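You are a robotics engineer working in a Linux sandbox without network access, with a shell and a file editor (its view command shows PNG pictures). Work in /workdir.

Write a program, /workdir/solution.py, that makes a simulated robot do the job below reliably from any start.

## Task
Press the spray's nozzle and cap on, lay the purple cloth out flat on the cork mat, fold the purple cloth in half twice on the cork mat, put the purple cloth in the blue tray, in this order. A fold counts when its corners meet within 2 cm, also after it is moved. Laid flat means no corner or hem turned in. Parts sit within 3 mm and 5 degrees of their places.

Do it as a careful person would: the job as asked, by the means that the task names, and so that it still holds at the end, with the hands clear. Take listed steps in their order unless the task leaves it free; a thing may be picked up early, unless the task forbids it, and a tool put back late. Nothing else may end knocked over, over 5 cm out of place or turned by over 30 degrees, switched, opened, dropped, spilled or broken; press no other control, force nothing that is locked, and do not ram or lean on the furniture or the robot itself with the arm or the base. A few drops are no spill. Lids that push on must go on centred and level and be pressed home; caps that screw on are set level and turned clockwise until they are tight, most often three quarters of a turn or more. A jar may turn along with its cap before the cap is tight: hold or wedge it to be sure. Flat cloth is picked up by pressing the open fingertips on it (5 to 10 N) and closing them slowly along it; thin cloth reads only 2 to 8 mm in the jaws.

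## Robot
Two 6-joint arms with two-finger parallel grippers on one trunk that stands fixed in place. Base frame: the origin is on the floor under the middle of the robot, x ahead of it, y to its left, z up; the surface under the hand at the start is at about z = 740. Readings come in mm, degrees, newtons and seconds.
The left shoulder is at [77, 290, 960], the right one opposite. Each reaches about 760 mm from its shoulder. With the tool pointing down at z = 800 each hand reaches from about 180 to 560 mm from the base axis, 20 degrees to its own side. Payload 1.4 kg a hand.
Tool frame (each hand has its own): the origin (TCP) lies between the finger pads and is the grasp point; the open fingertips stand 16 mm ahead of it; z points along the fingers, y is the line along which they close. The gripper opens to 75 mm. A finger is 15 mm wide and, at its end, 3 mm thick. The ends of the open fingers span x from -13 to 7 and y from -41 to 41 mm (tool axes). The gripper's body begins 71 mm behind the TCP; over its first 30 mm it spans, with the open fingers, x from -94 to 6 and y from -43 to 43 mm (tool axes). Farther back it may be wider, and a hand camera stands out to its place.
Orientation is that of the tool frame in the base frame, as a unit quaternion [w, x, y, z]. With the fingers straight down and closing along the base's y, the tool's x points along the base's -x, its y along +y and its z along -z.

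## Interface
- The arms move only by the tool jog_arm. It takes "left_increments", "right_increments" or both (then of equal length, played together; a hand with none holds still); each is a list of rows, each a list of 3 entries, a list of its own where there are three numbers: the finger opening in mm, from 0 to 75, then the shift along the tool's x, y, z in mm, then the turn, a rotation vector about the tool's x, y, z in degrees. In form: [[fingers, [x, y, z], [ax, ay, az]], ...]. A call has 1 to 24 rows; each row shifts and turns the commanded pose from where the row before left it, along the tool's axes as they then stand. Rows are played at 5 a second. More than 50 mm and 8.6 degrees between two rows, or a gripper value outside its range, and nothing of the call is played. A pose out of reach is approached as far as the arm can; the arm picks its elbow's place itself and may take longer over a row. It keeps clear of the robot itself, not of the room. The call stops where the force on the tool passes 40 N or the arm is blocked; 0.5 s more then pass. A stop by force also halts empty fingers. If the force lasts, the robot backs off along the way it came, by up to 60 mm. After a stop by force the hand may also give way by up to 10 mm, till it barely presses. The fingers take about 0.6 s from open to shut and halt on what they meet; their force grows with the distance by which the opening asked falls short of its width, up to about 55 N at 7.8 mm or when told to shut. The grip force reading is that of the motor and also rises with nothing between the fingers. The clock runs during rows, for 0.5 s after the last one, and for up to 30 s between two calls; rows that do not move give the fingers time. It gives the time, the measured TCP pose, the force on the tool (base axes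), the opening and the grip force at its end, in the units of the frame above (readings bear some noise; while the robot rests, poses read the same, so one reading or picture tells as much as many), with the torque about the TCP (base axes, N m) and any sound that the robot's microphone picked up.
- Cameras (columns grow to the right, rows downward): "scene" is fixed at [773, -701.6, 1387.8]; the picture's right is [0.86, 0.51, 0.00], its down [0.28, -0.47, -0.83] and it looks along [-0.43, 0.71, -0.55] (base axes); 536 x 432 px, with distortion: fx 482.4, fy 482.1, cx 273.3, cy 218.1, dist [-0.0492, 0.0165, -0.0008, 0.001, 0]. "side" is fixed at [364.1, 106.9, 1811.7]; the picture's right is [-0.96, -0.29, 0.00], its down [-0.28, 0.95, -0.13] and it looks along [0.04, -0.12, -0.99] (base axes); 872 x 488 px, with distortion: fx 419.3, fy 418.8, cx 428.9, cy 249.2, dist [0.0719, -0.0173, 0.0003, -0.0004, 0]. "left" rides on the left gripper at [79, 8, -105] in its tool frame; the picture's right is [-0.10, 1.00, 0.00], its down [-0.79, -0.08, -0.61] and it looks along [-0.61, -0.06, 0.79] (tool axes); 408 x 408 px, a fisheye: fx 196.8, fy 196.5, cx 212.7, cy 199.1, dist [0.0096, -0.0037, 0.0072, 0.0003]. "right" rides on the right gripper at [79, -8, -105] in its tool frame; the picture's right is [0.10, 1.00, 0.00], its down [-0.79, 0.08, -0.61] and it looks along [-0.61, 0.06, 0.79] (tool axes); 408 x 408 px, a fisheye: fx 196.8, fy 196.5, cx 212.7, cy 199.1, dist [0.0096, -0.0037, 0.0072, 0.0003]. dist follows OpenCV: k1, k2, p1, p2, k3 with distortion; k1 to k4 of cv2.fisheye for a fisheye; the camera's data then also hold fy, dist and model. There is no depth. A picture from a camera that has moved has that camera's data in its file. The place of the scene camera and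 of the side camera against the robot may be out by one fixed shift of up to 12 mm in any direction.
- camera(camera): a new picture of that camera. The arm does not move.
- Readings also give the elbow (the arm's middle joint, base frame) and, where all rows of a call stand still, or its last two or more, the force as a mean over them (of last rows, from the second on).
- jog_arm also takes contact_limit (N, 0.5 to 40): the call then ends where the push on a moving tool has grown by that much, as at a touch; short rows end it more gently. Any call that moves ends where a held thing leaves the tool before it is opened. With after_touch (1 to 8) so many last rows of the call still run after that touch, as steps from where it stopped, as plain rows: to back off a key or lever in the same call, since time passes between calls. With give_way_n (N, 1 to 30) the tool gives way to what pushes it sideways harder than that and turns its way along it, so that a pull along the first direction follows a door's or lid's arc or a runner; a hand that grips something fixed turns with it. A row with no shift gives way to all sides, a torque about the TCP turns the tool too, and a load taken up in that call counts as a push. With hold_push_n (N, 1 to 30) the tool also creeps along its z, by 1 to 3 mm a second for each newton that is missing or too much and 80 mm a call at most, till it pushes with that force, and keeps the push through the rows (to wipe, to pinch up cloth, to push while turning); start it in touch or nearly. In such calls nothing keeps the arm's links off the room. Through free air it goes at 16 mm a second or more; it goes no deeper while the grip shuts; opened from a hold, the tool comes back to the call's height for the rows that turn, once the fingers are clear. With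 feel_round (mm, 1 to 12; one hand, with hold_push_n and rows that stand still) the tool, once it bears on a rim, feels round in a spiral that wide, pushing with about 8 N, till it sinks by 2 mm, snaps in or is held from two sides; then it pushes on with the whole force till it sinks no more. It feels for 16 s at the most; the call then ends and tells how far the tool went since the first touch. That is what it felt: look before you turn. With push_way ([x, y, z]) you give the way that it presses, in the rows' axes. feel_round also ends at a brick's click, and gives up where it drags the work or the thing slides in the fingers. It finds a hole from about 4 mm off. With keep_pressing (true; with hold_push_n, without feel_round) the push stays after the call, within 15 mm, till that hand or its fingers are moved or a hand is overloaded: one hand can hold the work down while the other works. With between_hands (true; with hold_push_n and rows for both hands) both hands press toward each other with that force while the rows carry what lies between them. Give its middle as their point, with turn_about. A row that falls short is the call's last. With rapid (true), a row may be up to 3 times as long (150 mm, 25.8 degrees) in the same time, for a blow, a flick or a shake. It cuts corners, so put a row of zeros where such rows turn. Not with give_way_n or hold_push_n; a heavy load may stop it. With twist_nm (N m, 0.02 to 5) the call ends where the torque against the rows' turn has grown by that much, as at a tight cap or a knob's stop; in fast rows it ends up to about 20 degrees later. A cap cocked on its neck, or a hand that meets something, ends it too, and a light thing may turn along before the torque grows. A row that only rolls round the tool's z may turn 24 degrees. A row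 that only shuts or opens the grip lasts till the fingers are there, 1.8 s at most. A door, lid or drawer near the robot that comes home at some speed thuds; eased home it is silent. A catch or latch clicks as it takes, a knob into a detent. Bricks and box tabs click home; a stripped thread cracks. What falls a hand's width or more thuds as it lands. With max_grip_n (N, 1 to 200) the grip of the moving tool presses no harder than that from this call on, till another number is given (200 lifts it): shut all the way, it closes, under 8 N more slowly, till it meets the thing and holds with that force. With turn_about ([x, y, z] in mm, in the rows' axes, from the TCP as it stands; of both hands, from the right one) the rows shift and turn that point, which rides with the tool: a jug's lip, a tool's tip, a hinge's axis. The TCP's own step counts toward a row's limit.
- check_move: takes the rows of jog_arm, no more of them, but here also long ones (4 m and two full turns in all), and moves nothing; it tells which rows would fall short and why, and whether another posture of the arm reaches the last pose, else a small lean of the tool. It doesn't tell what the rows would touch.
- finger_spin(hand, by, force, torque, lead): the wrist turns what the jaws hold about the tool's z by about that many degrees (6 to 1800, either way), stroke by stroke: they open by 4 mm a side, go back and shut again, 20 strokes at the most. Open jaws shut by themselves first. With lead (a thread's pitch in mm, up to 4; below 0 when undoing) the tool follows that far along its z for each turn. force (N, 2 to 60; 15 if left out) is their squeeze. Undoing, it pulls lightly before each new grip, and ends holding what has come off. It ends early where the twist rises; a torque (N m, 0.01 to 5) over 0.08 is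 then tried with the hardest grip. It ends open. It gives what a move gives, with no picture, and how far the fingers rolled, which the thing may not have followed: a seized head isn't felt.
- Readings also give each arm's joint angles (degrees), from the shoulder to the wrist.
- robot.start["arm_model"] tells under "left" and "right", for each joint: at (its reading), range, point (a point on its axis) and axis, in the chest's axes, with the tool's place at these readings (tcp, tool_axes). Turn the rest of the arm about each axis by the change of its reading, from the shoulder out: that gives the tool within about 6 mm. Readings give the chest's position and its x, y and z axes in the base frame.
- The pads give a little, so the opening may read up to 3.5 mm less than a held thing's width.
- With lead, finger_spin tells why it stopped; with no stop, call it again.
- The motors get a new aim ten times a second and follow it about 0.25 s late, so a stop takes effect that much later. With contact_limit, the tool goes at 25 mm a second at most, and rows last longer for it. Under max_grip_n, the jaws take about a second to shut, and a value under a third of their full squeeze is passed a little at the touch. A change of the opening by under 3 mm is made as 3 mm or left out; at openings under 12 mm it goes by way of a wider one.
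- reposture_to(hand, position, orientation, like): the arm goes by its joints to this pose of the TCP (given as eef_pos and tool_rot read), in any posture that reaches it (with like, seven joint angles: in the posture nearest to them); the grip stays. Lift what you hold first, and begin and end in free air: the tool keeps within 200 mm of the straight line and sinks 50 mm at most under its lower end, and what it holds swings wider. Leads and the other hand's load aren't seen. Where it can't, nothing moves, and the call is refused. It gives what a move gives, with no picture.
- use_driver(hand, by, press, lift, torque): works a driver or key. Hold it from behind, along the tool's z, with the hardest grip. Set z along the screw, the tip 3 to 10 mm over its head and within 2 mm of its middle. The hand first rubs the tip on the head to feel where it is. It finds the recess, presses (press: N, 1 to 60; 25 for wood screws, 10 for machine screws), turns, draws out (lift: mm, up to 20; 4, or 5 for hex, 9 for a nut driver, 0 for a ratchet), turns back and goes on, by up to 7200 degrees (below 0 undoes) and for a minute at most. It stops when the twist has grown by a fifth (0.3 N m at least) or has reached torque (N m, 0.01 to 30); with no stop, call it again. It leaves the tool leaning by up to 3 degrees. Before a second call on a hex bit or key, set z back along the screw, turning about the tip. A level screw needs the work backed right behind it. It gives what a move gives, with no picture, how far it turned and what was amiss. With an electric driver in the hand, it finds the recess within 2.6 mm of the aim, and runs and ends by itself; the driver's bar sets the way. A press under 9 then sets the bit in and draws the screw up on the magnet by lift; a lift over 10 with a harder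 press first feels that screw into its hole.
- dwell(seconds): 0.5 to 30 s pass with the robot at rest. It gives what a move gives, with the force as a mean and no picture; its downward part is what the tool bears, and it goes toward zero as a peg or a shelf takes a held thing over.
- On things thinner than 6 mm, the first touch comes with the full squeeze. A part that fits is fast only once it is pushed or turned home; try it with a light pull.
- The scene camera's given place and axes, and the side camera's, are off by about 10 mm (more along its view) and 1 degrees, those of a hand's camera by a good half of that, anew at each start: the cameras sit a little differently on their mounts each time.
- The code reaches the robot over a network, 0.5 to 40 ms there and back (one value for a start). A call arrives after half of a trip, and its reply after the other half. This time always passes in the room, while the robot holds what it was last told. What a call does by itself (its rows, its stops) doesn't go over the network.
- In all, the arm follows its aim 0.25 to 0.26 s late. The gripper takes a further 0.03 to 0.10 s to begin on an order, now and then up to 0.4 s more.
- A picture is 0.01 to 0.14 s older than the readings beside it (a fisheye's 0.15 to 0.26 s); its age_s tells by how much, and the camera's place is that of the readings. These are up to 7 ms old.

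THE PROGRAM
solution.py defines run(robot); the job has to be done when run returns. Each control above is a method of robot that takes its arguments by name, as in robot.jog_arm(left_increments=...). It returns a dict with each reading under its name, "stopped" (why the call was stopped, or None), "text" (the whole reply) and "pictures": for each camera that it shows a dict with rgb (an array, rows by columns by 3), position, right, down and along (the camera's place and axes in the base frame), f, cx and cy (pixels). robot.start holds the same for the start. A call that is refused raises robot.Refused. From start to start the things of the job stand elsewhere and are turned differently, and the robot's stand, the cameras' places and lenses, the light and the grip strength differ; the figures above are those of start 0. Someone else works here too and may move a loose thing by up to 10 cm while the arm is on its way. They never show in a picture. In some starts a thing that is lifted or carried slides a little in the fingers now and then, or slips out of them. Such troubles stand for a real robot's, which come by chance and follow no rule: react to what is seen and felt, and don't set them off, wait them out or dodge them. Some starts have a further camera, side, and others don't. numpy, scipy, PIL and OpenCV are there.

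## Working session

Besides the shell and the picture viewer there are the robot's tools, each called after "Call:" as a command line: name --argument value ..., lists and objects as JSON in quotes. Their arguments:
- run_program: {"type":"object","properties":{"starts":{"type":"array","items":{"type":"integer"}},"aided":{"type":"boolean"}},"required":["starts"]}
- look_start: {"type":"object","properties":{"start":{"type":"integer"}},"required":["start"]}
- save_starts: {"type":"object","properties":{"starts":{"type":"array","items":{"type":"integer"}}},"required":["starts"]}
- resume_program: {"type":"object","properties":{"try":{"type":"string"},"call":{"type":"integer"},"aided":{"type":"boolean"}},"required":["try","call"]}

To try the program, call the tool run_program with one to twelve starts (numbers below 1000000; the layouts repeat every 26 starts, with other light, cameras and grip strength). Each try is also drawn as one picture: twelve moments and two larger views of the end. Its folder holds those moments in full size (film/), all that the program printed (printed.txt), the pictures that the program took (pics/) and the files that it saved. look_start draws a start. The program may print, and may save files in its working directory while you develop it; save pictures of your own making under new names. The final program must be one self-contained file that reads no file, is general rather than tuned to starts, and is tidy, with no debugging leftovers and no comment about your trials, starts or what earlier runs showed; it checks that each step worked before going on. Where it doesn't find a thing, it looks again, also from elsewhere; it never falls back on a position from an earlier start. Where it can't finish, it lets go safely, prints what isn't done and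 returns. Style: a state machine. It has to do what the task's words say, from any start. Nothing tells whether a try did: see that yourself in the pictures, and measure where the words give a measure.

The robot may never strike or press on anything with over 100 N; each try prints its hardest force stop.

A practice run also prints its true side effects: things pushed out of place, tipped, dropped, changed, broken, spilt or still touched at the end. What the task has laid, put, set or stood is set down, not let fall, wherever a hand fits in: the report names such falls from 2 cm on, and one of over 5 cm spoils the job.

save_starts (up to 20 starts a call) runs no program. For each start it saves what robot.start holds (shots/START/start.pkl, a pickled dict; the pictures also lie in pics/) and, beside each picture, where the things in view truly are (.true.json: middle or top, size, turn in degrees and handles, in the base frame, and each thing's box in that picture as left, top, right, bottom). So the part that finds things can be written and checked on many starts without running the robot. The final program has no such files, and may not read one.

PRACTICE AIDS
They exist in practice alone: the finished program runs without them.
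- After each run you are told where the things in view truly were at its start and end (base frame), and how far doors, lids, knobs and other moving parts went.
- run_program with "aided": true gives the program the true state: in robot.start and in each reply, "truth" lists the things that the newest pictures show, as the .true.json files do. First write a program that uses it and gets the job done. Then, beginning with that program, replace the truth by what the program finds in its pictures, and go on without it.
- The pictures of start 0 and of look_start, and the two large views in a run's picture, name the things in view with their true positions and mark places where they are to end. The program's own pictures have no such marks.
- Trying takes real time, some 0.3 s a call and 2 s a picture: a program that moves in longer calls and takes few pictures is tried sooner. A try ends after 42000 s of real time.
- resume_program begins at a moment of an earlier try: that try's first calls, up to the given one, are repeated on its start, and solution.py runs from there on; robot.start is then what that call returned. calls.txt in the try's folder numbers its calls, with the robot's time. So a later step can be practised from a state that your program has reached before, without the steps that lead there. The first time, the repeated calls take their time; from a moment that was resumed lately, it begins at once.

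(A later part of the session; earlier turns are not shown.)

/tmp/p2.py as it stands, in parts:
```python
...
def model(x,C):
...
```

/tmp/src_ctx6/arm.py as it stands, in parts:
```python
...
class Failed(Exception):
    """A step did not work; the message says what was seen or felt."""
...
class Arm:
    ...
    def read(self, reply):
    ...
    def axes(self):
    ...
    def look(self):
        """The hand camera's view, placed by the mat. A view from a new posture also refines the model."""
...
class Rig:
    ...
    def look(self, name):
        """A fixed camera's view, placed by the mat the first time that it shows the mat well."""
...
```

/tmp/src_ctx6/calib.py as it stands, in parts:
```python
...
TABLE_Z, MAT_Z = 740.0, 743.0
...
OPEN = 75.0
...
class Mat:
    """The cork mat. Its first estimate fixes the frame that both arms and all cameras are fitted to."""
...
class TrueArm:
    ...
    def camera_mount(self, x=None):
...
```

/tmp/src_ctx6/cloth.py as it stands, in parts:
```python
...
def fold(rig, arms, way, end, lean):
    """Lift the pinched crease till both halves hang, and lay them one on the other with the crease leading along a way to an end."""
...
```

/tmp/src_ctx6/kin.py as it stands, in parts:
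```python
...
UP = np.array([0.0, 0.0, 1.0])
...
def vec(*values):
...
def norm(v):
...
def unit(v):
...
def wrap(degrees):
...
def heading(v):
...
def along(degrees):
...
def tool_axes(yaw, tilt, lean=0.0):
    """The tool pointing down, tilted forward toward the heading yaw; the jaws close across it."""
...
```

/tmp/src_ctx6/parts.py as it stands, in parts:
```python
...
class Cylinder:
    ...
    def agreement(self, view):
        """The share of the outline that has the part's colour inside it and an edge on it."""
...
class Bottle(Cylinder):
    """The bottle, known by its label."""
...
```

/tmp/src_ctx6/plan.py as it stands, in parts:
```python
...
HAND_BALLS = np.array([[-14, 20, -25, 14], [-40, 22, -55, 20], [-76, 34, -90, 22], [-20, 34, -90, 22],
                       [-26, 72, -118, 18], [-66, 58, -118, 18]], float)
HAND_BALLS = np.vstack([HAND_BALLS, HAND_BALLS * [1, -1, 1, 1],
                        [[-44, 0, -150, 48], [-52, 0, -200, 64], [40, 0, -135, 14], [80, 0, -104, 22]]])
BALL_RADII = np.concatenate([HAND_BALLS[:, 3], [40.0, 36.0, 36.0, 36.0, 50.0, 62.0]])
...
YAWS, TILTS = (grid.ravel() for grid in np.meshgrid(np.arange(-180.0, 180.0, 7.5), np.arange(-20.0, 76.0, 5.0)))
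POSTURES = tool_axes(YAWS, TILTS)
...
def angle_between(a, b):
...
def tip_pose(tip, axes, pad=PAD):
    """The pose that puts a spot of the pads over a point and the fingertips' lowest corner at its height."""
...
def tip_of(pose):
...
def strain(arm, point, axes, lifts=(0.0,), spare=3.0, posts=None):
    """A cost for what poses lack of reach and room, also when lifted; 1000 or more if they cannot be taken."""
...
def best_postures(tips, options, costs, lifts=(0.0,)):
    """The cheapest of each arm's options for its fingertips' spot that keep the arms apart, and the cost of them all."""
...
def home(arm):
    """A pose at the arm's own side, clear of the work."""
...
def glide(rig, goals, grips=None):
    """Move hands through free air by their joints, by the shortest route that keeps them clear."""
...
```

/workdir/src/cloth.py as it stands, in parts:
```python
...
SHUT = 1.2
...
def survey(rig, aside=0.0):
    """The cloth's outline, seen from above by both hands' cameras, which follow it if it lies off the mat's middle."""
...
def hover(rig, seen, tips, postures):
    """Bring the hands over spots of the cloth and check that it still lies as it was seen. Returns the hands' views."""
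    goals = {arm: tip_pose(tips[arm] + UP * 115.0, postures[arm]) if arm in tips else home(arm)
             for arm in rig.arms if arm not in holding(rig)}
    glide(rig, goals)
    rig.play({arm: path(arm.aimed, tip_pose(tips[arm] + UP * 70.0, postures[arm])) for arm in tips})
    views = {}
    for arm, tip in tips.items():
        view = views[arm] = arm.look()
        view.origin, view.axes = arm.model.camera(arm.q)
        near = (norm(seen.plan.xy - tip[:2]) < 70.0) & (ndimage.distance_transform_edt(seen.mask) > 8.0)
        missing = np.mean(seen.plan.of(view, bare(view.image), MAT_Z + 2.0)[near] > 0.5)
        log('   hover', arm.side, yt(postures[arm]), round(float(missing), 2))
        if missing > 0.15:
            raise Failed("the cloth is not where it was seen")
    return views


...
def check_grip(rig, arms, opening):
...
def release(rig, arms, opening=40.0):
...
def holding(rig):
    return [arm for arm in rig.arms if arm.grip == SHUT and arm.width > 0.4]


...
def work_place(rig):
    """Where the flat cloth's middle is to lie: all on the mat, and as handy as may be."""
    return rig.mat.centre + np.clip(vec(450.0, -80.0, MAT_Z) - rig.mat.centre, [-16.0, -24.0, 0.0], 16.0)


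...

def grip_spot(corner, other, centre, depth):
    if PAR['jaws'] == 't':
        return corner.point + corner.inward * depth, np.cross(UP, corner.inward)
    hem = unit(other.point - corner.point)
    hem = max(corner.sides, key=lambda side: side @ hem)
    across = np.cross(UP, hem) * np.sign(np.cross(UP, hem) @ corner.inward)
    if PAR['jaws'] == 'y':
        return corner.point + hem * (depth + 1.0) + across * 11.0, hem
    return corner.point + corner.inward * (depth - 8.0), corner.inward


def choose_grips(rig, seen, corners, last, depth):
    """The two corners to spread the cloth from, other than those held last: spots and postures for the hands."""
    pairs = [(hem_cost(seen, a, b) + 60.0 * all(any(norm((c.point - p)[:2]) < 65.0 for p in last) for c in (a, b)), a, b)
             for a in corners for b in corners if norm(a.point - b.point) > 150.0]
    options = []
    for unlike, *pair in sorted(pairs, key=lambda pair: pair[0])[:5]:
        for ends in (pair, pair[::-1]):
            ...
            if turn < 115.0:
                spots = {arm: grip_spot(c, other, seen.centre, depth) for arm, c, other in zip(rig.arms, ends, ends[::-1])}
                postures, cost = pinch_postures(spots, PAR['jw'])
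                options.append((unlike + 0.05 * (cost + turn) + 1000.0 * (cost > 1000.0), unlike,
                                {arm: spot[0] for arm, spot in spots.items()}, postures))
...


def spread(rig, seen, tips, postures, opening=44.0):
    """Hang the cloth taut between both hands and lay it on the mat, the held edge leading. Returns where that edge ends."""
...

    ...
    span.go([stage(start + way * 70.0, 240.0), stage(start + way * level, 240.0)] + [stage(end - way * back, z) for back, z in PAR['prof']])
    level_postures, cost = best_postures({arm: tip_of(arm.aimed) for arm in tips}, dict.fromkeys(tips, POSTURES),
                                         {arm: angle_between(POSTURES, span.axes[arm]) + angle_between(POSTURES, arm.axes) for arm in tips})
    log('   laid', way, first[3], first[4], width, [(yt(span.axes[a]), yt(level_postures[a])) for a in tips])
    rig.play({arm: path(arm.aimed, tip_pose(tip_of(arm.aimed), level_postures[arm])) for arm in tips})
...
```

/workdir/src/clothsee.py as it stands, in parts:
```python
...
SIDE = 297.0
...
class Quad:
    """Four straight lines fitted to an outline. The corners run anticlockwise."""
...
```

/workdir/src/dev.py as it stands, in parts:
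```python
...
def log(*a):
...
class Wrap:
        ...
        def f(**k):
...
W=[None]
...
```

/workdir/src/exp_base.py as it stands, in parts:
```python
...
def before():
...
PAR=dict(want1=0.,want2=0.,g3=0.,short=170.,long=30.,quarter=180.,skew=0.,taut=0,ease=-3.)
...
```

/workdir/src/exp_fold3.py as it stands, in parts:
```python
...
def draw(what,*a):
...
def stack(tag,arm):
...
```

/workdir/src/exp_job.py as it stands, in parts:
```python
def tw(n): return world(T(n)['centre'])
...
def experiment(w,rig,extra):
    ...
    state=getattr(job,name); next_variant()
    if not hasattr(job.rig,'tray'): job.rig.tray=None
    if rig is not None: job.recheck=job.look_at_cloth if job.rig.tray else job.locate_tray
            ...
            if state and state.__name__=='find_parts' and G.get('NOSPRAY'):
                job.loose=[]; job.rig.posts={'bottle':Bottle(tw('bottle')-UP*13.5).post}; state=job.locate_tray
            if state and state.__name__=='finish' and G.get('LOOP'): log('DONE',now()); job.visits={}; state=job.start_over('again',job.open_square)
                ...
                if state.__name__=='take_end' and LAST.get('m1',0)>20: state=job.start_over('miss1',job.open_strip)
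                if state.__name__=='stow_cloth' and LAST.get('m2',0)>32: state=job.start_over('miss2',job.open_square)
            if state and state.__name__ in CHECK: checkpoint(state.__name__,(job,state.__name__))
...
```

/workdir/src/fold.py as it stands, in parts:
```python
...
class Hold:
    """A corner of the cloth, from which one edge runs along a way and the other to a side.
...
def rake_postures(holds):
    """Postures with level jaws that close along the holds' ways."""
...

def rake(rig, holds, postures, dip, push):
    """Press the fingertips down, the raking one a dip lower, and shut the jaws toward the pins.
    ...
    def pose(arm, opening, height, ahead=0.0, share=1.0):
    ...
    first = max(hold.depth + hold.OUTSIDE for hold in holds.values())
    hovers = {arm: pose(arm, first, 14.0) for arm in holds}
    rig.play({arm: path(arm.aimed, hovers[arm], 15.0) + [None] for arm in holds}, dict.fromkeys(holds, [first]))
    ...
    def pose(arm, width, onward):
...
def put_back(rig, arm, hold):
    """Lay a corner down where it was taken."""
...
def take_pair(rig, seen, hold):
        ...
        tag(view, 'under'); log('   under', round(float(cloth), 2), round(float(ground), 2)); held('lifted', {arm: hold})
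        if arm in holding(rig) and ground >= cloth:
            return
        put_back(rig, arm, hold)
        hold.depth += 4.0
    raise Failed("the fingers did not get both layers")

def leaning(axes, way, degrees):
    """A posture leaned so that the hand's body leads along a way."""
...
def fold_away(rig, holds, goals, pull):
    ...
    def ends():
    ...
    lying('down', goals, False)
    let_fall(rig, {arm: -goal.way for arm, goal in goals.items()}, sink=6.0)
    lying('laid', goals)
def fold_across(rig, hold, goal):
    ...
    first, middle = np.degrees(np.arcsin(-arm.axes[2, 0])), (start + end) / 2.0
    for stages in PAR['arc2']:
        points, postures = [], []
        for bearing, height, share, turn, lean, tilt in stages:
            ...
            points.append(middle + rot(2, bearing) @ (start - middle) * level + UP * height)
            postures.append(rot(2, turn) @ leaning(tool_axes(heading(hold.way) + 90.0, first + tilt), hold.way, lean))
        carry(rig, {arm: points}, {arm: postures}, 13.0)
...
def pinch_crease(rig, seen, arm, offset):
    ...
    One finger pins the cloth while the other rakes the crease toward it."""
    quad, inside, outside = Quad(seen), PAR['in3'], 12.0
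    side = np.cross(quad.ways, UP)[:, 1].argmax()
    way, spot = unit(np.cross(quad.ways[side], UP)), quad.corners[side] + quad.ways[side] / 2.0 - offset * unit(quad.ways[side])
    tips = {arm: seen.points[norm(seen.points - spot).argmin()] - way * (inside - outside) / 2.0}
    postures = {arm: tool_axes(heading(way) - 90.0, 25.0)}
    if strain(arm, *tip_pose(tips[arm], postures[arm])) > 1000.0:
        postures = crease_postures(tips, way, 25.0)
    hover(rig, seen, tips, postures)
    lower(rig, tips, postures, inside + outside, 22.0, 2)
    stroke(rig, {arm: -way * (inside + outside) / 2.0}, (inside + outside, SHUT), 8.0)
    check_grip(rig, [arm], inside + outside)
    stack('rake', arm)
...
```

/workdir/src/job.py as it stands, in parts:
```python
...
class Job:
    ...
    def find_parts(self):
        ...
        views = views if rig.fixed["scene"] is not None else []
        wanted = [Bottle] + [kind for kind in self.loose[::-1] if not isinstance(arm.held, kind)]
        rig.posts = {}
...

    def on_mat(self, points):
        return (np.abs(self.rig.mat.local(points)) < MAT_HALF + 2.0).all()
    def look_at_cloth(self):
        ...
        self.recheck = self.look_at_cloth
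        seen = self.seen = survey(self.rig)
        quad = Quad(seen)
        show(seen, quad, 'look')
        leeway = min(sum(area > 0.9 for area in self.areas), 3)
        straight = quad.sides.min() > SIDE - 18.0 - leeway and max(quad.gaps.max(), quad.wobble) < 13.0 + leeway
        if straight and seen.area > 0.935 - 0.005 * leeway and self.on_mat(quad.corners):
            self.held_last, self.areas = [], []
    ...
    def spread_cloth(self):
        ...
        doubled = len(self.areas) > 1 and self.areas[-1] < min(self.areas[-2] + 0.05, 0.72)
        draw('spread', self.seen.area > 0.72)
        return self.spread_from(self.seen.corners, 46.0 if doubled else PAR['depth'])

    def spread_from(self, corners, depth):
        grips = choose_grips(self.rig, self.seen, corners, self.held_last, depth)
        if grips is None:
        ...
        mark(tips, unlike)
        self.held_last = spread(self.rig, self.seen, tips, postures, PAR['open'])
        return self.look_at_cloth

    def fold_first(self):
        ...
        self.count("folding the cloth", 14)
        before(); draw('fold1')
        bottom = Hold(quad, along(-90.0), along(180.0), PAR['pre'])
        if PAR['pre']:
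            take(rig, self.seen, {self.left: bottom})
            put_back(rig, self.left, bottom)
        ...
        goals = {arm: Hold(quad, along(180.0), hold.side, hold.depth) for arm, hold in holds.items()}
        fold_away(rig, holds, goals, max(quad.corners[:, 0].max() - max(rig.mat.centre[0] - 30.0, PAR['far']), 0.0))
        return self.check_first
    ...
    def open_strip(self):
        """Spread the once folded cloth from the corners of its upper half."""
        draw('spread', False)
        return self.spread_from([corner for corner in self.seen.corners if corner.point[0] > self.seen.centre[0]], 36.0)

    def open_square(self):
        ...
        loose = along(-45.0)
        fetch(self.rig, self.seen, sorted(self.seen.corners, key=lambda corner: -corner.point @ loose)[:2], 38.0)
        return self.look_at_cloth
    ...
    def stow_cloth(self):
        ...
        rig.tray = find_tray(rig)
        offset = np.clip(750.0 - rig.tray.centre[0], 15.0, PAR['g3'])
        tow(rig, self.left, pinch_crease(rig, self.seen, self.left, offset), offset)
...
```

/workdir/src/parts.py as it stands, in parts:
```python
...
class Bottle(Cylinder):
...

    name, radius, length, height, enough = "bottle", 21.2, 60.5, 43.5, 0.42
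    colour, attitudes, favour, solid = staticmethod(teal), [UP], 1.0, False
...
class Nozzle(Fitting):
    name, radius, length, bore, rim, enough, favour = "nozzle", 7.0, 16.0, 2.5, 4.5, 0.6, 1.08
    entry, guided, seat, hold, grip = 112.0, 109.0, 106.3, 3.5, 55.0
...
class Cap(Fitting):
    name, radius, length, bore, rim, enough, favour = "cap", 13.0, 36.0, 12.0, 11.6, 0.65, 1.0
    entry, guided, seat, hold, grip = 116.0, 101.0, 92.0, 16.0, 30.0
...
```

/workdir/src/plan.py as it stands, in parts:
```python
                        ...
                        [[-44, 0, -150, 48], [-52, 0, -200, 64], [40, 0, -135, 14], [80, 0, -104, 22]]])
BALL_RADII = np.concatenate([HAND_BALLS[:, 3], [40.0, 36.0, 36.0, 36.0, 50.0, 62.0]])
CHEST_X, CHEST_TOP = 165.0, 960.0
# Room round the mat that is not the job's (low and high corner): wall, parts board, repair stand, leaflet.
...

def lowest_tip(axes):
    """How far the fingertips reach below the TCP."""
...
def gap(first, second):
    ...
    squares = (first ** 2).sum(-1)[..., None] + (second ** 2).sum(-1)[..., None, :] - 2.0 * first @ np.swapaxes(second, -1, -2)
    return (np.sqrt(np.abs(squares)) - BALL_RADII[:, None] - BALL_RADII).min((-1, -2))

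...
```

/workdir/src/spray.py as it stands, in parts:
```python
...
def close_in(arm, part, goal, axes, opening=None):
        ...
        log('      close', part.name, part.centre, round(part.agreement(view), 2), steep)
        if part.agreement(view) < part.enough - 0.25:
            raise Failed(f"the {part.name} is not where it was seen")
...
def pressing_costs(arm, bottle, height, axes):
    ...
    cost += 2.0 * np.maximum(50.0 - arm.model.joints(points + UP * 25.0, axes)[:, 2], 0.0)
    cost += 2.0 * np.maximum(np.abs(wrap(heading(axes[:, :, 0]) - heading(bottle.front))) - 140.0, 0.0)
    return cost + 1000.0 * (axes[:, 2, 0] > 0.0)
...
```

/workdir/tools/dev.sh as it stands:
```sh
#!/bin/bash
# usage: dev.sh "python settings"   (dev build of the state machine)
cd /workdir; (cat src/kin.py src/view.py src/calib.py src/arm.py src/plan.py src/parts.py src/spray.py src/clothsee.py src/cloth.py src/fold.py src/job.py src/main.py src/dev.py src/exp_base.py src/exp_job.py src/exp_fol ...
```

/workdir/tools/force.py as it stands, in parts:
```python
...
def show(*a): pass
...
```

```bash
cd /workdir && cp -r src /tmp/src_ctx12 && python3 - <<'E'
import re
def sub(f,a,b,n=1):
    s=open(f).read(); assert a in s,(f,a); open(f,'w').write(s.replace(a,b,n))
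# spray
sub('src/parts.py','name, radius, length, height, enough = "bottle", 21.2, 60.5, 43.5, 0.42','name, radius, length, height, enough, least = "bottle", 21.2, 60.5, 43.5, 0.29, 0.15')
sub('src/parts.py','''    name, radius, length, bore, rim, enough, favour = "nozzle", 7.0, 16.0, 2.5, 4.5, 0.6, 1.08''','''    name, radius, length, bore, rim, enough, least, favour = "nozzle", 7.0, 16.0, 2.5, 4.5, 0.6, 0.35, 1.08''')
sub('src/parts.py','''    name, radius, length, bore, rim, enough, favour = "cap", 13.0, 36.0, 12.0, 11.6, 0.65, 1.0''','''    name, radius, length, bore, rim, enough, least, favour = "cap", 13.0, 36.0, 12.0, 11.6, 0.65, 0.4, 1.0''')
sub('src/spray.py','part.agreement(view) < part.enough - 0.25','part.agreement(view) < part.least')
sub('src/spray.py','cost += 2.0 * np.maximum(np.abs(wrap(heading(axes[:, :, 0]) - heading(bottle.front))) - 140.0, 0.0)','cost += 2.0 * np.maximum(np.abs(wrap(heading(axes[:, :, 0]) - heading(bottle.front))) - 115.0, 0.0)')
sub('src/job.py','wanted = [Bottle] + [kind for kind in self.loose[::-1] if not isinstance(arm.held, kind)]','wanted = [each for each in (Cap, Bottle, Nozzle) if each in self.loose + [Bottle] and not isinstance(arm.held, each)]')
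# arms apart
sub('src/plan.py','''BALL_RADII = np.concatenate([HAND_BALLS[:, 3], [40.0, 36.0, 36.0, 36.0, 50.0, 62.0]])''','''BALL_RADII = np.concatenate([HAND_BALLS[:, 3], [40.0, 36.0, 36.0, 36.0, 50.0, 62.0]])
ARM_RADII = BALL_RADII + np.concatenate([np.zeros(len(HAND_BALLS)), [34.0, 22.0, 8.0, 0.0, 0.0, 0.0]])''')
sub('src/plan.py','- BALL_RADII[:, None] - BALL_RADII).min((-1, -2))','- ARM_RADII[:, None] - ARM_RADII).min((-1, -2))')
sub('src/plan.py','''def lowest_tip(axes):''','''def halfway(a, b):
    """The postures midway between others."""
    left, _, right = np.linalg.svd(a + b)
    return left @ right


def lowest_tip(axes):''')
sub('src/cloth.py','arm.grip == SHUT and arm.width > 0.4]','arm.grip == SHUT and 0.4 < arm.width < 14.0]')
sub('src/cloth.py','''    views = {}
    for arm, tip in tips.items():
''','''    views = {}
    for arm, tip in tips.items():
        if norm(tip_of(arm.pose) - tip - UP * 70.0) > 25.0:
            raise Failed(f"the {arm.side} hand did not get over the cloth")
''')
# spread: the turn to level jaws and the opening stroke are checked against the room
sub('src/cloth.py','''    level_postures, cost = best_postures({arm: tip_of(arm.aimed) for arm in tips}, dict.fromkeys(tips, POSTURES),
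                                         {arm: angle_between(POSTURES, span.axes[arm]) + angle_between(POSTURES, arm.axes) for arm in tips})
''','''    costs = {arm: angle_between(POSTURES, span.axes[arm]) + angle_between(POSTURES, arm.axes)
             + strain(arm, *tip_pose(tip_of(arm.aimed), halfway(POSTURES, arm.axes)), spare=-5.0) for arm in tips}
    level_postures, cost = best_postures({arm: tip_of(arm.aimed) for arm in tips}, dict.fromkeys(tips, POSTURES), costs)
    if cost > 1000.0:
        return release(rig, rig.arms) or []
''')
sub('src/cloth.py','''    if PAR['jaws'] == 't':
        return corner.point + corner.inward * depth, np.cross(UP, corner.inward)
    hem = unit(other.point - corner.point)
    hem = max(corner.sides, key=lambda side: side @ hem)
    across = np.cross(UP, hem) * np.sign(np.cross(UP, hem) @ corner.inward)
    if PAR['jaws'] == 'y':
        return corner.point + hem * (depth + 1.0) + across * 11.0, hem
    return corner.point + corner.inward * (depth - 8.0), corner.inward
''','''    return corner.point + corner.inward * depth, np.cross(UP, corner.inward)
''')
sub('src/cloth.py','def grip_spot(corner, other, centre, depth):','def grip_spot(corner, depth):')
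sub('src/cloth.py','''spots = {arm: grip_spot(c, other, seen.centre, depth) for arm, c, other in zip(rig.arms, ends, ends[::-1])}''','''spots = {arm: grip_spot(corner, depth) for arm, corner in zip(rig.arms, ends)}''')
sub('src/cloth.py','''                options.append((unlike + 0.05 * (cost + turn) + 1000.0 * (cost > 1000.0), unlike,''','''                toward = (seen.centre - ends[0].point) @ np.cross(ends[0].point - ends[1].point, UP) > 0.0
                options.append((unlike + 0.06 * cost + 0.1 * turn + 6.0 * toward + 1000.0 * (cost > 1000.0), unlike,''')
sub('src/job.py','''        return self.spread_from(self.seen.corners, 46.0 if doubled else PAR['depth'])

    def spread_from(self, corners, depth):
''','''        if self.seen.area > 0.66 and not doubled:
            return self.spread_from(self.seen.corners, *PAR['fine'])
        return self.spread_from(self.seen.corners, 46.0 if doubled else 26.0, 44.0)

    def spread_from(self, corners, depth, opening):
''')
sub('src/job.py',"        draw('spread', self.seen.area > 0.72)\n","        draw('spread')\n")
sub('src/job.py','''        self.held_last = spread(self.rig, self.seen, tips, postures, PAR['open'])
''','''        self.held_last = list(tips.values())
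        self.held_last = spread(self.rig, self.seen, tips, postures, opening)
''')
sub('src/job.py',"        draw('spread', False)\n","")
sub('src/job.py','self.seen.centre[0]], 36.0)','self.seen.centre[0]], 36.0, 44.0)')
sub('src/job.py','key=lambda corner: -corner.point @ loose)[:2], 38.0)','key=lambda corner: -corner.point @ loose), 42.0)')
sub('src/job.py','''        straight = quad.sides.min() > SIDE - 18.0 - leeway and max(quad.gaps.max(), quad.wobble) < 13.0 + leeway
        if straight and seen.area > 0.935 - 0.005 * leeway and self.on_mat(quad.corners):''','''        straight = quad.sides.min() > SIDE - 20.0 - leeway and max(quad.gaps.max(), quad.wobble) < 12.5 + leeway
        if straight and seen.area > 0.928 - 0.003 * leeway and self.on_mat(quad.corners):''')
sub('src/job.py','''        seen = self.seen = survey(self.rig)
        quad = Quad(seen)
        show(seen, quad, 'look')
''','''        self.shun_bottle(22.0)
        seen = self.seen = survey(self.rig)
        quad = Quad(seen)
        show(seen, quad, 'look')
''')
sub('src/job.py','''    def on_mat(self, points):''','''    def shun_bottle(self, margin):
        place, radius, top = self.bottle.post
        self.rig.posts = {"bottle": (place, radius + margin, top + margin / 2.0)}

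    def on_mat(self, points):''')
sub('src/job.py','''        before(); draw('fold1')
''','''        before(); draw('fold1')
        self.shun_bottle(8.0)
''')
sub('src/job.py','''        if PAR['pre']:
''','''        if PAR['pre'] and strain(self.left, *tip_pose(bottom.pin, tool_axes(0.0, 35.0))) < 1000.0:
''')
sub('src/exp_job.py',"job.rig.posts={'bottle':Bottle(tw('bottle')-UP*13.5).post}","job.bottle=Bottle(tw('bottle')-UP*13.5)")
sub('src/exp_job.py',"    if not hasattr(job.rig,'tray')","    if rig is not None and getattr(job,'bottle',None) is None and not job.loose: job.bottle=Bottle(tw('bottle')-UP*13.5)\n    if not hasattr(job.rig,'tray')")
E
grep -n "Hold\|sight" src/exp_*.py | head -5; cat tools/force.py | head -40
```

```text
src/exp_classic.py:2:class Hold:
src/exp_classic.py:30:    return [Hold(quad.corners[(quad.corners @ (w + side)).argmin()], w, side, depth, inset) for w in (way, -way)]
src/exp_edge.py:5:        holds = {arm: Hold(quad, along(-90.0 * arm.kin.sign), along(180.), PAR['ins']) if far else Hold(quad, along(0.), along(-90.0 * arm.kin.sign), PAR['ins']) for arm in rig.arms}
src/exp_mirror.py:10:    far = Hold(PAR['quad'], along(90.), along(180.))
src/exp_mirror.py:20:    hold, goal = (Hold(Quad(self.seen), along(way), along(0.0), PAR['inset']) for way in (-90.0, 90.0))
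# usage: force.py layout state flat|strip|stripx|quarter [PAR overrides]  : one state against the fake robot
exec(open('/workdir/tools/fake.py').read())
import sys
print=builtins.print
def log(*a):
    if str(a[0]).strip() not in('hover','QUAD','halves','tray'): print(*[np.round(x,1) if isinstance(x,float) else x for x in a])
def rel(tag,arms,way,wish): print('   ',tag,int(angle_between(arms[0].axes,wish)),end='')
def show(*a): pass
def spy(t): pass
def mark(*a): pass
def rect(c,hx,hy,yaw=0): return (np.array([[hx,hy],[-hx,hy],[-hx,-hy],[hx,-hy]])@rot(2,yaw)[:2,:2].T+c[:2])
_held=held
def held(t,holds):
    _held(t,holds)
    if t=='pulled': f.poly=f.poly+[-(max(f.poly[:,0].max()+m[0]-max(m[0]-30.,PAR['far']),0)-12),0]
    if t=='lifted': pass
_rise=rise
def rise(rig,arms,by=UP*70.):
    _rise(rig,arms,by)
    if abs(by[2]-32.)<.1: f.poly=np.minimum(f.poly,[999,f.poly[:,1].max()-45])
if len(sys.argv)>4: PAR.update(eval(sys.argv[4]))
for n in map(int,sys.argv[1].split(',')):
    f,job=make(n,[[0,0]]*4); rig=job.rig; m=rig.mat.centre; print('=====',n,m)
    f.poly=dict(flat=rect(work_place(rig)-m,148,148,2),strip=rect(np.clip(vec(460.,-70.,743.)-m,[-8,10,0],[8,10,0]),148,73,-28),s52=rect(vec(452.,-27.,743.)-m,148,73,-28),stripy=rect(vec(max(m[0]-18,PAR['far'])-74-m[0],PAR.get('ys',-22),0),74,146,1),stripx=rect(vec(-25,0,0),148,73,-2),
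      quarter=rect(vec(max(m[0]-18,PAR['far'])-74-m[0],-95,0),73,73,0))[sys.argv[3]]
    job.rig.tray=Tray(m+[195,330,0],0.); job.seen=survey(rig); [step(getattr(job,n)) for n in sys.argv[2].split(',')]
```

```bash
cd /workdir && python3 - <<'E'
def sub(f,a,b,n=1):
    s=open(f).read(); assert a in s,(f,a); open(f,'w').write(s.replace(a,b,n))
sub('src/fold.py','def rake(rig, holds, postures, dip, push):','def rake(rig, holds, postures, dip, push, clear=14.0):')
sub('src/fold.py','hovers = {arm: pose(arm, first, 14.0) for arm in holds}','hovers = {arm: pose(arm, first, clear) for arm in holds}')
sub('src/fold.py','''    quad, inside, outside = Quad(seen), PAR['in3'], 12.0
''','''    quad, inside, outside = Quad(seen), PAR['in3'], 12.0
    if PAR['how3'] == 'rake':
        hold = Hold(quad, along(-90.0), along(180.0), inside)
        hold.INSET = 73.0 - offset
        spots, postures = rake_postures({arm: hold})
        hover(rig, seen, spots, postures)
        rake(rig, {arm: hold}, postures, 3.5, 11.0, 24.0)
        check_grip(rig, [arm], inside + outside)
        stack('rake', arm)
        return -hold.way
''')
sub('src/fold.py','''        if arm in holding(rig) and ground >= cloth:
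            return
        put_back(rig, arm, hold)
        hold.depth += 4.0
''','''        if arm in holding(rig) and ground >= cloth:
            return
        put_back(rig, arm, hold)
        hold.depth += PAR['more2']
''')
open('src/fold.py','a').write('''

def eye_on(rig, point, bearing, elevation, distance=170.0):
    """A view of a point from as near as a hand's camera gets to a bearing and an elevation, or None."""
    options = []
    for arm in rig.arms:
        mount = arm.model.camera_mount()[0]
        for turn, more, farther in ((0, 0, 0), (-15, 0, 0), (15, 0, 0), (0, 15, 0), (0, 0, 60), (-30, 0, 40), (30, 0, 40), (0, 15, 90)):
            way = along(bearing + turn) * np.cos(np.radians(elevation + more)) + UP * np.sin(np.radians(elevation + more))
            points, sight = point + way * (distance + farther) - POSTURES @ mount, -way @ POSTURES
            cost = strain(arm, points, POSTURES, (0.0, -30.0)) + abs(turn) + more + 0.3 * farther + 0.1 * np.abs(TILTS - 20.0)
            cost += 40.0 * np.abs(sight[:, 1]) + 1000.0 * ((sight[:, 0] < -0.45) | (sight[:, 0] > 0.2) | (sight[:, 2] < 0.7))
            options.append((cost.min(), arm, points[cost.argmin()], POSTURES[cost.argmin()]))
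    cost, arm, *pose = min(options, key=lambda option: option[0])
    if cost > 1000.0:
        return None
    glide(rig, {each: pose if each is arm else home(each) for each in rig.arms}, {arm: [OPEN]})
    return arm.look()
''')
open('src/exp_fold3.py','a').write('''
PAR.update(how3='stroke',more2=2.,fine=(20.,36.),overs=(6.,2.))
def closeups(q,tag):
    rig=W[0].rig
    if not globals().get('CLOSE') or tag=='look': return
    todo=[]
    if tag=='fold1' and q.sides.min()<175: todo=[(vec(1,1,0),45.,55.),(vec(1,-1,0),-45.,55.)]
    if tag in('fold2','tray') and q.sides.max()<200: todo=[(vec(1,-1,0),b,e) for b,e in ((-45.,45.),(-100.,45.),(-70.,75.))]
    for d,b,e in todo:
        p=q.corners[(q.corners@d).argmax()]
        try: v=eye_on(rig,p-10*d,b,e)
        except Failed as x: v=None
        if v is None: log('   no closeup',b,e); continue
        v.tag='close_'+tag; v.mount=(q.corners,p); w=v.origin-p; log('   closeup',tag,int(heading(w)),int(np.degrees(np.arcsin(unit(w)[2]))),int(norm(w)))
    if todo:
        glide(rig,{a:home(a) for a in rig.arms}); v=rig.look('scene'); v.tag='far_'+tag; v.mount=(q.corners,p)
''')
sub('src/exp_job.py',"LAST.get('m2',0)>32","LAST.get('m2',0)>36")
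E
echo "NOSPRAY=1;LOOP=1;CLOSE=1;TMAX=1000;CHECK=('fold_first','take_end','stow_cloth');PAR.update(short=190,quarter=220);DRAW=dict(spread=dict(fine=[(20.,36.),(16.,30.),(20.,44.)]),fold1=dict(pre=[0.,20.],depth1=[19.,21.]),fold2=dict(depth2=[20.,23.]),stow=dict(in3=[26.,40.,40.],how3=['rake','stroke']))" > /tmp/fl
sed -i "s/        rig.tray = find_tray(rig)\n        offset/XX/" src/job.py
python3 - <<'E'
def sub(f,a,b,n=1):
    s=open(f).read(); assert a in s,(f,a); open(f,'w').write(s.replace(a,b,n))
sub('/workdir/src/job.py','''        offset = np.clip(750.0''','''        draw('stow')
        offset = np.clip(750.0''')
E
tools/dev.sh "$(cat /tmp/fl)"; sed -n 1,200p tools/fake.py | grep -n "def make" -A14
```

```text
36:def make(n,poly):
37-    f=Fake(n,poly); W[0]=w=Wrap(f); job=Job(w); w.rig=job.rig; job.loose=[]
38-    job.rig.mat=Mat(f.mat,0.)
39-    for a in job.rig.arms: a.empty=1.2; a.model.x[:]=0; a.model.learn=lambda *k:None
40-    glide(job.rig,{a:home(a) for a in job.rig.arms})
41-    return f,job
42-def step(state):
43-    t=time.process_time()
44-    try: nxt=state()
45-    except Failed as e: print('FAILED',state.__name__,e); return None
46-    print('>>',state.__name__,'->',nxt and nxt.__name__,'cpu',round(time.process_time()-t,1)); return nxt
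47-os.chdir('/tmp')
```

```bash
cd /workdir && grep -A1 "^== " view/summ.txt | grep bottle | awk '{print $4,$5}' | tr -d '[,' > /tmp/bo; grep "cork mat" view/summ.txt | awk '{print $3,$4}' | tr -d '[,' > /tmp/ma; paste /tmp/bo /tmp/ma | awk '{printf "%d:(%d,%d|%d,%d) ",NR-1,$1-$3,$2-$4,$3,$4}'; echo
python3 - <<'E'
def sub(f,a,b,n=1):
    s=open(f).read(); assert a in s,(f,a); open(f,'w').write(s.replace(a,b,n))
sub('/workdir/tools/fake.py',"    job.rig.mat=Mat(f.mat,0.)\n","    job.rig.mat=Mat(f.mat,0.); b=[float(x) for x in open('/tmp/bo').read().split('\\n')[n].split()]; job.bottle=Bottle(vec(*b,783.5)); job.shun_bottle(8.)\n")
E
cp /tmp/bo tools/bo; sed -i "s#/tmp/bo#/workdir/tools/bo#" tools/fake.py
for ys in -22 20; do tools/py tools/force.py 0,1,10,20 take_end,fold_second stripy "dict(ys=$ys)" 2>&1 | grep -v "corner\|under\|lifted\|taken\|DRAW" | cut -c1-120 | tr '\n' ' ' | sed 's/=====/\n/g; s/  */ /g'; done
```

```text
0:(48,-225|438,-20) 1:(-50,-226|538,-70) 2:(-92,-262|388,-20) 3:(-136,-387|488,-20) 4:(-23,-213|538,-70) 5:(-57,-252|488,-20) 6:(161,-239|438,-70) 7:(67,-276|438,-20) 8:(-17,-241|438,-70) 9:(-127,-332|538,-70) 10:(-76,-257|538,-20) 11:(105,-256|488,-20) 12:(-67,-266|488,-20) 13:(-5,-270|488,-70) 14:(-129,-280|538,-70) 15:(70,-246|438,-70) 16:(-63,-241|488,-20) 17:(-128,-289|538,-70) 18:(111,-221|438,30) 19:(184,-250|488,-70) 20:(49,-268|438,30) 21:(-79,-282|538,-70) 22:(-109,-286|538,-70) 23:(163,-245|488,-20) 24:(3,-262|488,-20) 25:(81,-238|488,-20) 26:(48,-225|438,-20) 27:(-50,-226|538,-70) 28:(-92,-261|388,-20) 29:(-136,-387|488,-20) 30:(-23,-213|538,-70) 31:(-57,-252|488,-20) 32:(161,-239|438,-70) 33:(67,-275|438,-20) 34:(-17,-241|438,-70) 35:(-127,-332|538,-70) 36:(-76,-256|538,-20) 37:(105,-256|488,-20) 38:(-67,-266|488,-20) 39:(-5,-270|488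,-70) 

 0 [438. -20. 743.] rake [('r', 20.0, (0, 18), '[2,-1,-2]', 2.5, 0)] >> take_end -> fold_second cpu 0.5 arc (-20, 7, 10) 0 arc (-44, 2, 20) 0 arc (-44, 2, 25) 0 arc (-35, 2, 30) 0 arc (-22, 2, 35) 0 arc (-32, 19, 47) 35 down (-32, 19, 47) laid (-32, 19, 47) >> fold_second -> check_second cpu 0.2 
 1 [538. -70. 743.] rake [('r', 20.0, (0, 25), '[2,-2,-2]', 2.5, 0)] >> take_end -> fold_second cpu 0.5 arc (-21, 14, 10) 0 arc (-47, 9, 20) 0 arc (-48, 9, 25) 0 arc (-38, 8, 30) 0 arc (-42, 15, 40) 18 arc (-69, 39, 30) 71 down (-69, 39, 30) laid (-69, 39, 30) >> fold_second -> check_second cpu 0.2 
 10 [538. -20. 743.] rake [('r', 23.0, (0, 35), '[2,-3,-3]', 2.5, 0)] >> take_end -> fold_second cpu 0.4 arc (-23, 24, 10) 0 arc (-50, 18, 20) 0 arc (-52, 17, 25) 0 arc (-43, 17, 30) 0 arc (-47, 30, 32) 20 arc (-24, 37, 4) 49 down (-24, 37, 4) laid (-24, 37, 4) >> fold_second -> check_second cpu 0.2 
 20 [438. 30. 743.] rake [('r', 23.0, (0, 33), '[2,-2,-3]', 2.5, 0)] >> take_end -> fold_second cpu 0.5 arc (-23, 21, 10) 0 arc (-49, 16, 20) 0 arc (-51, 15, 25) 0 arc (-42, 15, 30) 0 arc (-30, 14, 35) 0 arc (-26, 22, 42) 18 down (-26, 22, 42) laid (-26, 22, 42) >> fold_second -> check_second cpu 0.2 
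 0 [438. -20. 743.] rake [('r', 23.0, (0, 30), '[2,-2,-2]', 2.5, 0)] >> take_end -> fold_second cpu 0.5 arc (-22, 19, 10) 0 arc (-49, 13, 20) 0 arc (-50, 13, 25) 0 arc (-41, 12, 30) 0 arc (-29, 12, 35) 0 arc (-21, 24, 32) 20 down (-21, 24, 32) laid (-21, 24, 32) >> fold_second -> check_second cpu 0.2 
 1 [538. -70. 743.] rake [('r', 23.0, (0, 35), '[2,-3,-3]', 2.5, 0)] >> take_end -> fold_second cpu 0.5 arc (-23, 24, 10) 0 arc (-50, 18, 20) 0 arc (-52, 17, 25) 0 arc (-43, 17, 30) 0 arc (-29, 21, 26) 9 arc (-11, 28, 1) 42 down (-11, 28, 1) laid (-11, 28, 1) >> fold_second -> check_second cpu 0.2 
 10 [538. -20. 743.] rake [('r', 23.0, (0, 45), '[2,-3,-4]', 2.5, 0)] >> take_end -> fold_second cpu 0.5 arc (-25, 33, 10) 0 arc (-54, 27, 20) 0 arc (-57, 26, 25) 0 arc (-49, 25, 30) 0 arc (-38, 23, 35) 0 arc (-24, 23, 18) 26 down (-24, 23, 18) laid (-24, 23, 18) >> fold_second -> check_second cpu 0.2 
 20 [438. 30. 743.] rake [('r', 23.0, (0, 45), '[2,-3,-4]', 2.5, 0)] >> take_end -> fold_second cpu 0.5 arc (-25, 34, 10) 0 arc (-51, 21, 13) 10 arc (-53, 20, 18) 9 arc (-46, 18, 24) 9 arc (-38, 23, 35) 0 arc (-18, 22, 40) 0 down (-18, 22, 40) laid (-18, 22, 40) >> fold_second -> check_second cpu 0.2 
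```

```bash
cd /workdir && python3 - <<'E'
def sub(f,a,b,n=1):
    s=open(f).read(); assert a in s,(f,a); open(f,'w').write(s.replace(a,b,n))
sub('src/cloth.py','''    """Where the flat cloth's middle is to lie: all on the mat, and as handy as may be."""
    return rig.mat.centre + np.clip(vec(450.0, -80.0, MAT_Z) - rig.mat.centre, [-16.0, -24.0, 0.0], 16.0)
''','''    """Where the flat cloth's middle is to lie: all on the mat, as handy as may be, and with room between it and the bottle."""
    x, y, _ = rig.posts["bottle"][0]
    least = y + 128.0 + np.sqrt(max(138.0 ** 2 - (x - strip_edge(rig) + 14.0) ** 2, 95.0 ** 2))
    return rig.mat.centre + np.clip(vec(450.0, max(least, -80.0), MAT_Z) - rig.mat.centre, [-16.0, -24.0, 0.0], [16.0, 22.0, 0.0])


def strip_edge(rig):
    """How far ahead the once folded cloth's loose edges are to lie."""
    return max(rig.mat.centre[0] - 30.0, 430.0)
''')
sub('src/job.py',"max(rig.mat.centre[0] - 30.0, PAR['far'])","strip_edge(rig)")
sub('src/fold.py','''    for stages in PAR['arc2']:
''','''    leans = np.arange(PAR['lean2'], -11.0, -5.0)
    last = np.array([leaning(tool_axes(heading(hold.way) + 90.0, first - 15.0), hold.way, lean) for lean in leans])
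    most = leans[(strain(arm, *tip_pose(end + hold.way * 20.0 + UP * 14.0, last)) + np.arange(len(leans)) * 10.0).argmin()]
    log('   lean', most)
    for stages in PAR['arc2']:
''')
sub('src/fold.py','''first + tilt), hold.way, lean))''','''first + tilt), hold.way, min(lean, most)))''')
sub('src/fold.py',"sink=6.0)","sink=PAR['sink1'])")
open('src/exp_fold3.py','a').write("PAR.update(lean2=40.,sink1=6.)\n")
sub('tools/force.py',"PAR.get('ys',-22)","work_place(rig)[1]-m[1]")
sub('tools/force.py',"-74-m[0],-95,0)","-74-m[0],work_place(rig)[1]-m[1]-73,0)")
E
echo "NOSPRAY=1;LOOP=1;CLOSE=1;TMAX=1000;CHECK=('fold_first','take_end','stow_cloth');PAR.update(short=190,quarter=220);DRAW=dict(spread=dict(fine=[(20.,36.),(16.,30.),(20.,44.)]),fold1=dict(pre=[0.,20.],depth1=[19.,21.],sink1=[2.,6.]),fold2=dict(depth2=[20.,23.],lean2=[40.,20.]),stow=dict(in3=[26.,40.,40.],how3=['rake','stroke']))" > /tmp/fl; tools/dev.sh "$(cat /tmp/fl)"
tools/py tools/force.py 0,1,4,5,10,16,20 take_end,fold_second stripy 2>&1 | grep  "==\|rake\|lean\|down\|FAIL\|Error" | cut -c1-120 | tr '\n' ' ' | sed 's/=====/\n/g; s/  */ /g'; echo
tools/py tools/force.py 0,1,2,10 fold_first flat "dict(pre=20.)" 2>&1 | grep  "==\|rake\|>>\|FAIL\|Error" | cut -c1-150 | tr '\n' ' ' | sed 's/=====/\n/g; s/  */ /g'; echo
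tools/py tools/force.py 0,1,2,10 look_at_cloth,spread_cloth flat 2>&1 | grep  "==\|laid\|>>\|FAIL\|Error" | cut -c1-150 | tr '\n' ' ' | sed 's/=====/\n/g; s/  */ /g'; echo
for i in 1 2; do tools/py tools/force.py 0,1,20 stow_cloth quarter 2>&1 | grep  "==\|DRAW\|>>\|FAIL\|Error\|free" | cut -c1-150 | tr '\n' ' ' | sed 's/=====/\n/g; s/  */ /g'; done
```

```text
 0 [438. -20. 743.] DRAW fold2 {'depth2': 20.0, 'lean2': 20.0} rake [('r', 20.0, (0, 30), '[2,-2,-2]', 2.5, 0)] lean 5.0 down (0, 14, 5) 
 1 [538. -70. 743.] DRAW fold2 {'depth2': 23.0, 'lean2': 40.0} rake [('r', 23.0, (0, 35), '[2,-3,-3]', 2.5, 0)] lean -5.0 down (2, 19, -5) 
 4 [538. -70. 743.] DRAW fold2 {'depth2': 23.0, 'lean2': 20.0} rake [('r', 23.0, (0, 35), '[2,-3,-3]', 2.5, 0)] lean -5.0 down (2, 19, -5) 
 5 [488. -20. 743.] DRAW fold2 {'depth2': 23.0, 'lean2': 20.0} rake [('r', 23.0, (0, 35), '[2,-3,-3]', 2.5, 0)] lean 0.0 down (0, 19, 0) 
 10 [538. -20. 743.] DRAW fold2 {'depth2': 23.0, 'lean2': 20.0} rake [('r', 23.0, (0, 42), '[2,-3,-4]', 2.5, 0)] lean -5.0 down (3, 26, -5) 
 16 [488. -20. 743.] DRAW fold2 {'depth2': 20.0, 'lean2': 20.0} rake [('r', 20.0, (0, 38), '[2,-3,-3]', 2.5, 0)] lean -5.0 down (2, 22, -5) 
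 20 [438. 30. 743.] DRAW fold2 {'depth2': 23.0, 'lean2': 40.0} rake [('r', 23.0, (0, 33), '[2,-2,-3]', 2.5, 0)] lean 5.0 down (0, 17, 5) 

 0 [438. -20. 743.] rake [('l', 19.0, (-87, 12), '[0,1,1]', 2.5, 0), ('r', 19.0, (92, 12), '[0,0,1]', 2.5, 0)] >> fold_first -> check_first cpu 2.5 
 1 [538. -70. 743.] rake [('l', 20.0, (2, 38), '[0,-3,-2]', 2.5, 0)] rake [('l', 21.0, (-87, 12), '[0,1,0]', 2.5, 0), ('r', 21.0, (92, 12), '[0,0,1]', 2.5, 0)] >> fold_first -> check_first cpu 2.9 
 2 [388. -20. 743.] rake [('l', 20.0, (2, 12), '[0,-1,0]', 2.5, 0)] FAILED fold_first the cloth's corners are out of reach 
 10 [538. -20. 743.] rake [('l', 19.0, (-87, 12), '[0,1,1]', 2.5, 0), ('r', 19.0, (92, 12), '[0,0,1]', 2.5, 0)] >> fold_first -> check_first cpu 2.4 

 0 [438. -20. 743.] >> look_at_cloth -> fold_first cpu 0.4 laid 1.0 1.6 238.5 331.5 [((20, 20), (22, 20)), ((-24, 25), (-7, 10))] >> spread_cloth -> look_at_cloth cpu 4.0 
 1 [538. -70. 743.] >> look_at_cloth -> fold_first cpu 0.4 laid 1.0 2.2 226.4 327.4 [((5, 40), (7, 40)), ((-9, 35), (-7, 35))] >> spread_cloth -> look_at_cloth cpu 3.8 
 2 [388. -20. 743.] >> look_at_cloth -> fold_first cpu 0.4 laid 1.0 2.7 225.8 334.8 [((42, 15), (45, 15)), ((-40, 10), (-37, 10))] >> spread_cloth -> look_at_cloth cpu 3.6 
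 10 [538. -20. 743.] >> look_at_cloth -> fold_first cpu 0.4 laid 1.0 2.3 238.0 331.0 [((-2, 35), (0, 35)), ((5, 35), (7, 35))] >> spread_cloth -> look_at_cloth cpu 3.9 

 0 [438. -20. 743.] DRAW stow {'in3': 40.0, 'how3': 'stroke'} free (-5, 31, 10) >> stow_cloth -> check_tray cpu 2.3 
 1 [538. -70. 743.] DRAW stow {'in3': 26.0, 'how3': 'stroke'} free (0, 49, 0) >> stow_cloth -> check_tray cpu 2.2 
 20 [438. 30. 743.] DRAW stow {'in3': 26.0, 'how3': 'stroke'} free (-6, 32, 10) >> stow_cloth -> check_tray cpu 2.3 
 0 [438. -20. 743.] DRAW stow {'in3': 40.0, 'how3': 'rake'} free (-5, 31, 10) >> stow_cloth -> check_tray cpu 2.3 
 1 [538. -70. 743.] DRAW stow {'in3': 40.0, 'how3': 'stroke'} free (0, 49, 0) >> stow_cloth -> check_tray cpu 2.3 
 20 [438. 30. 743.] DRAW stow {'in3': 40.0, 'how3': 'rake'} free (-6, 32, 10) >> stow_cloth -> check_tray cpu 2.5 
```

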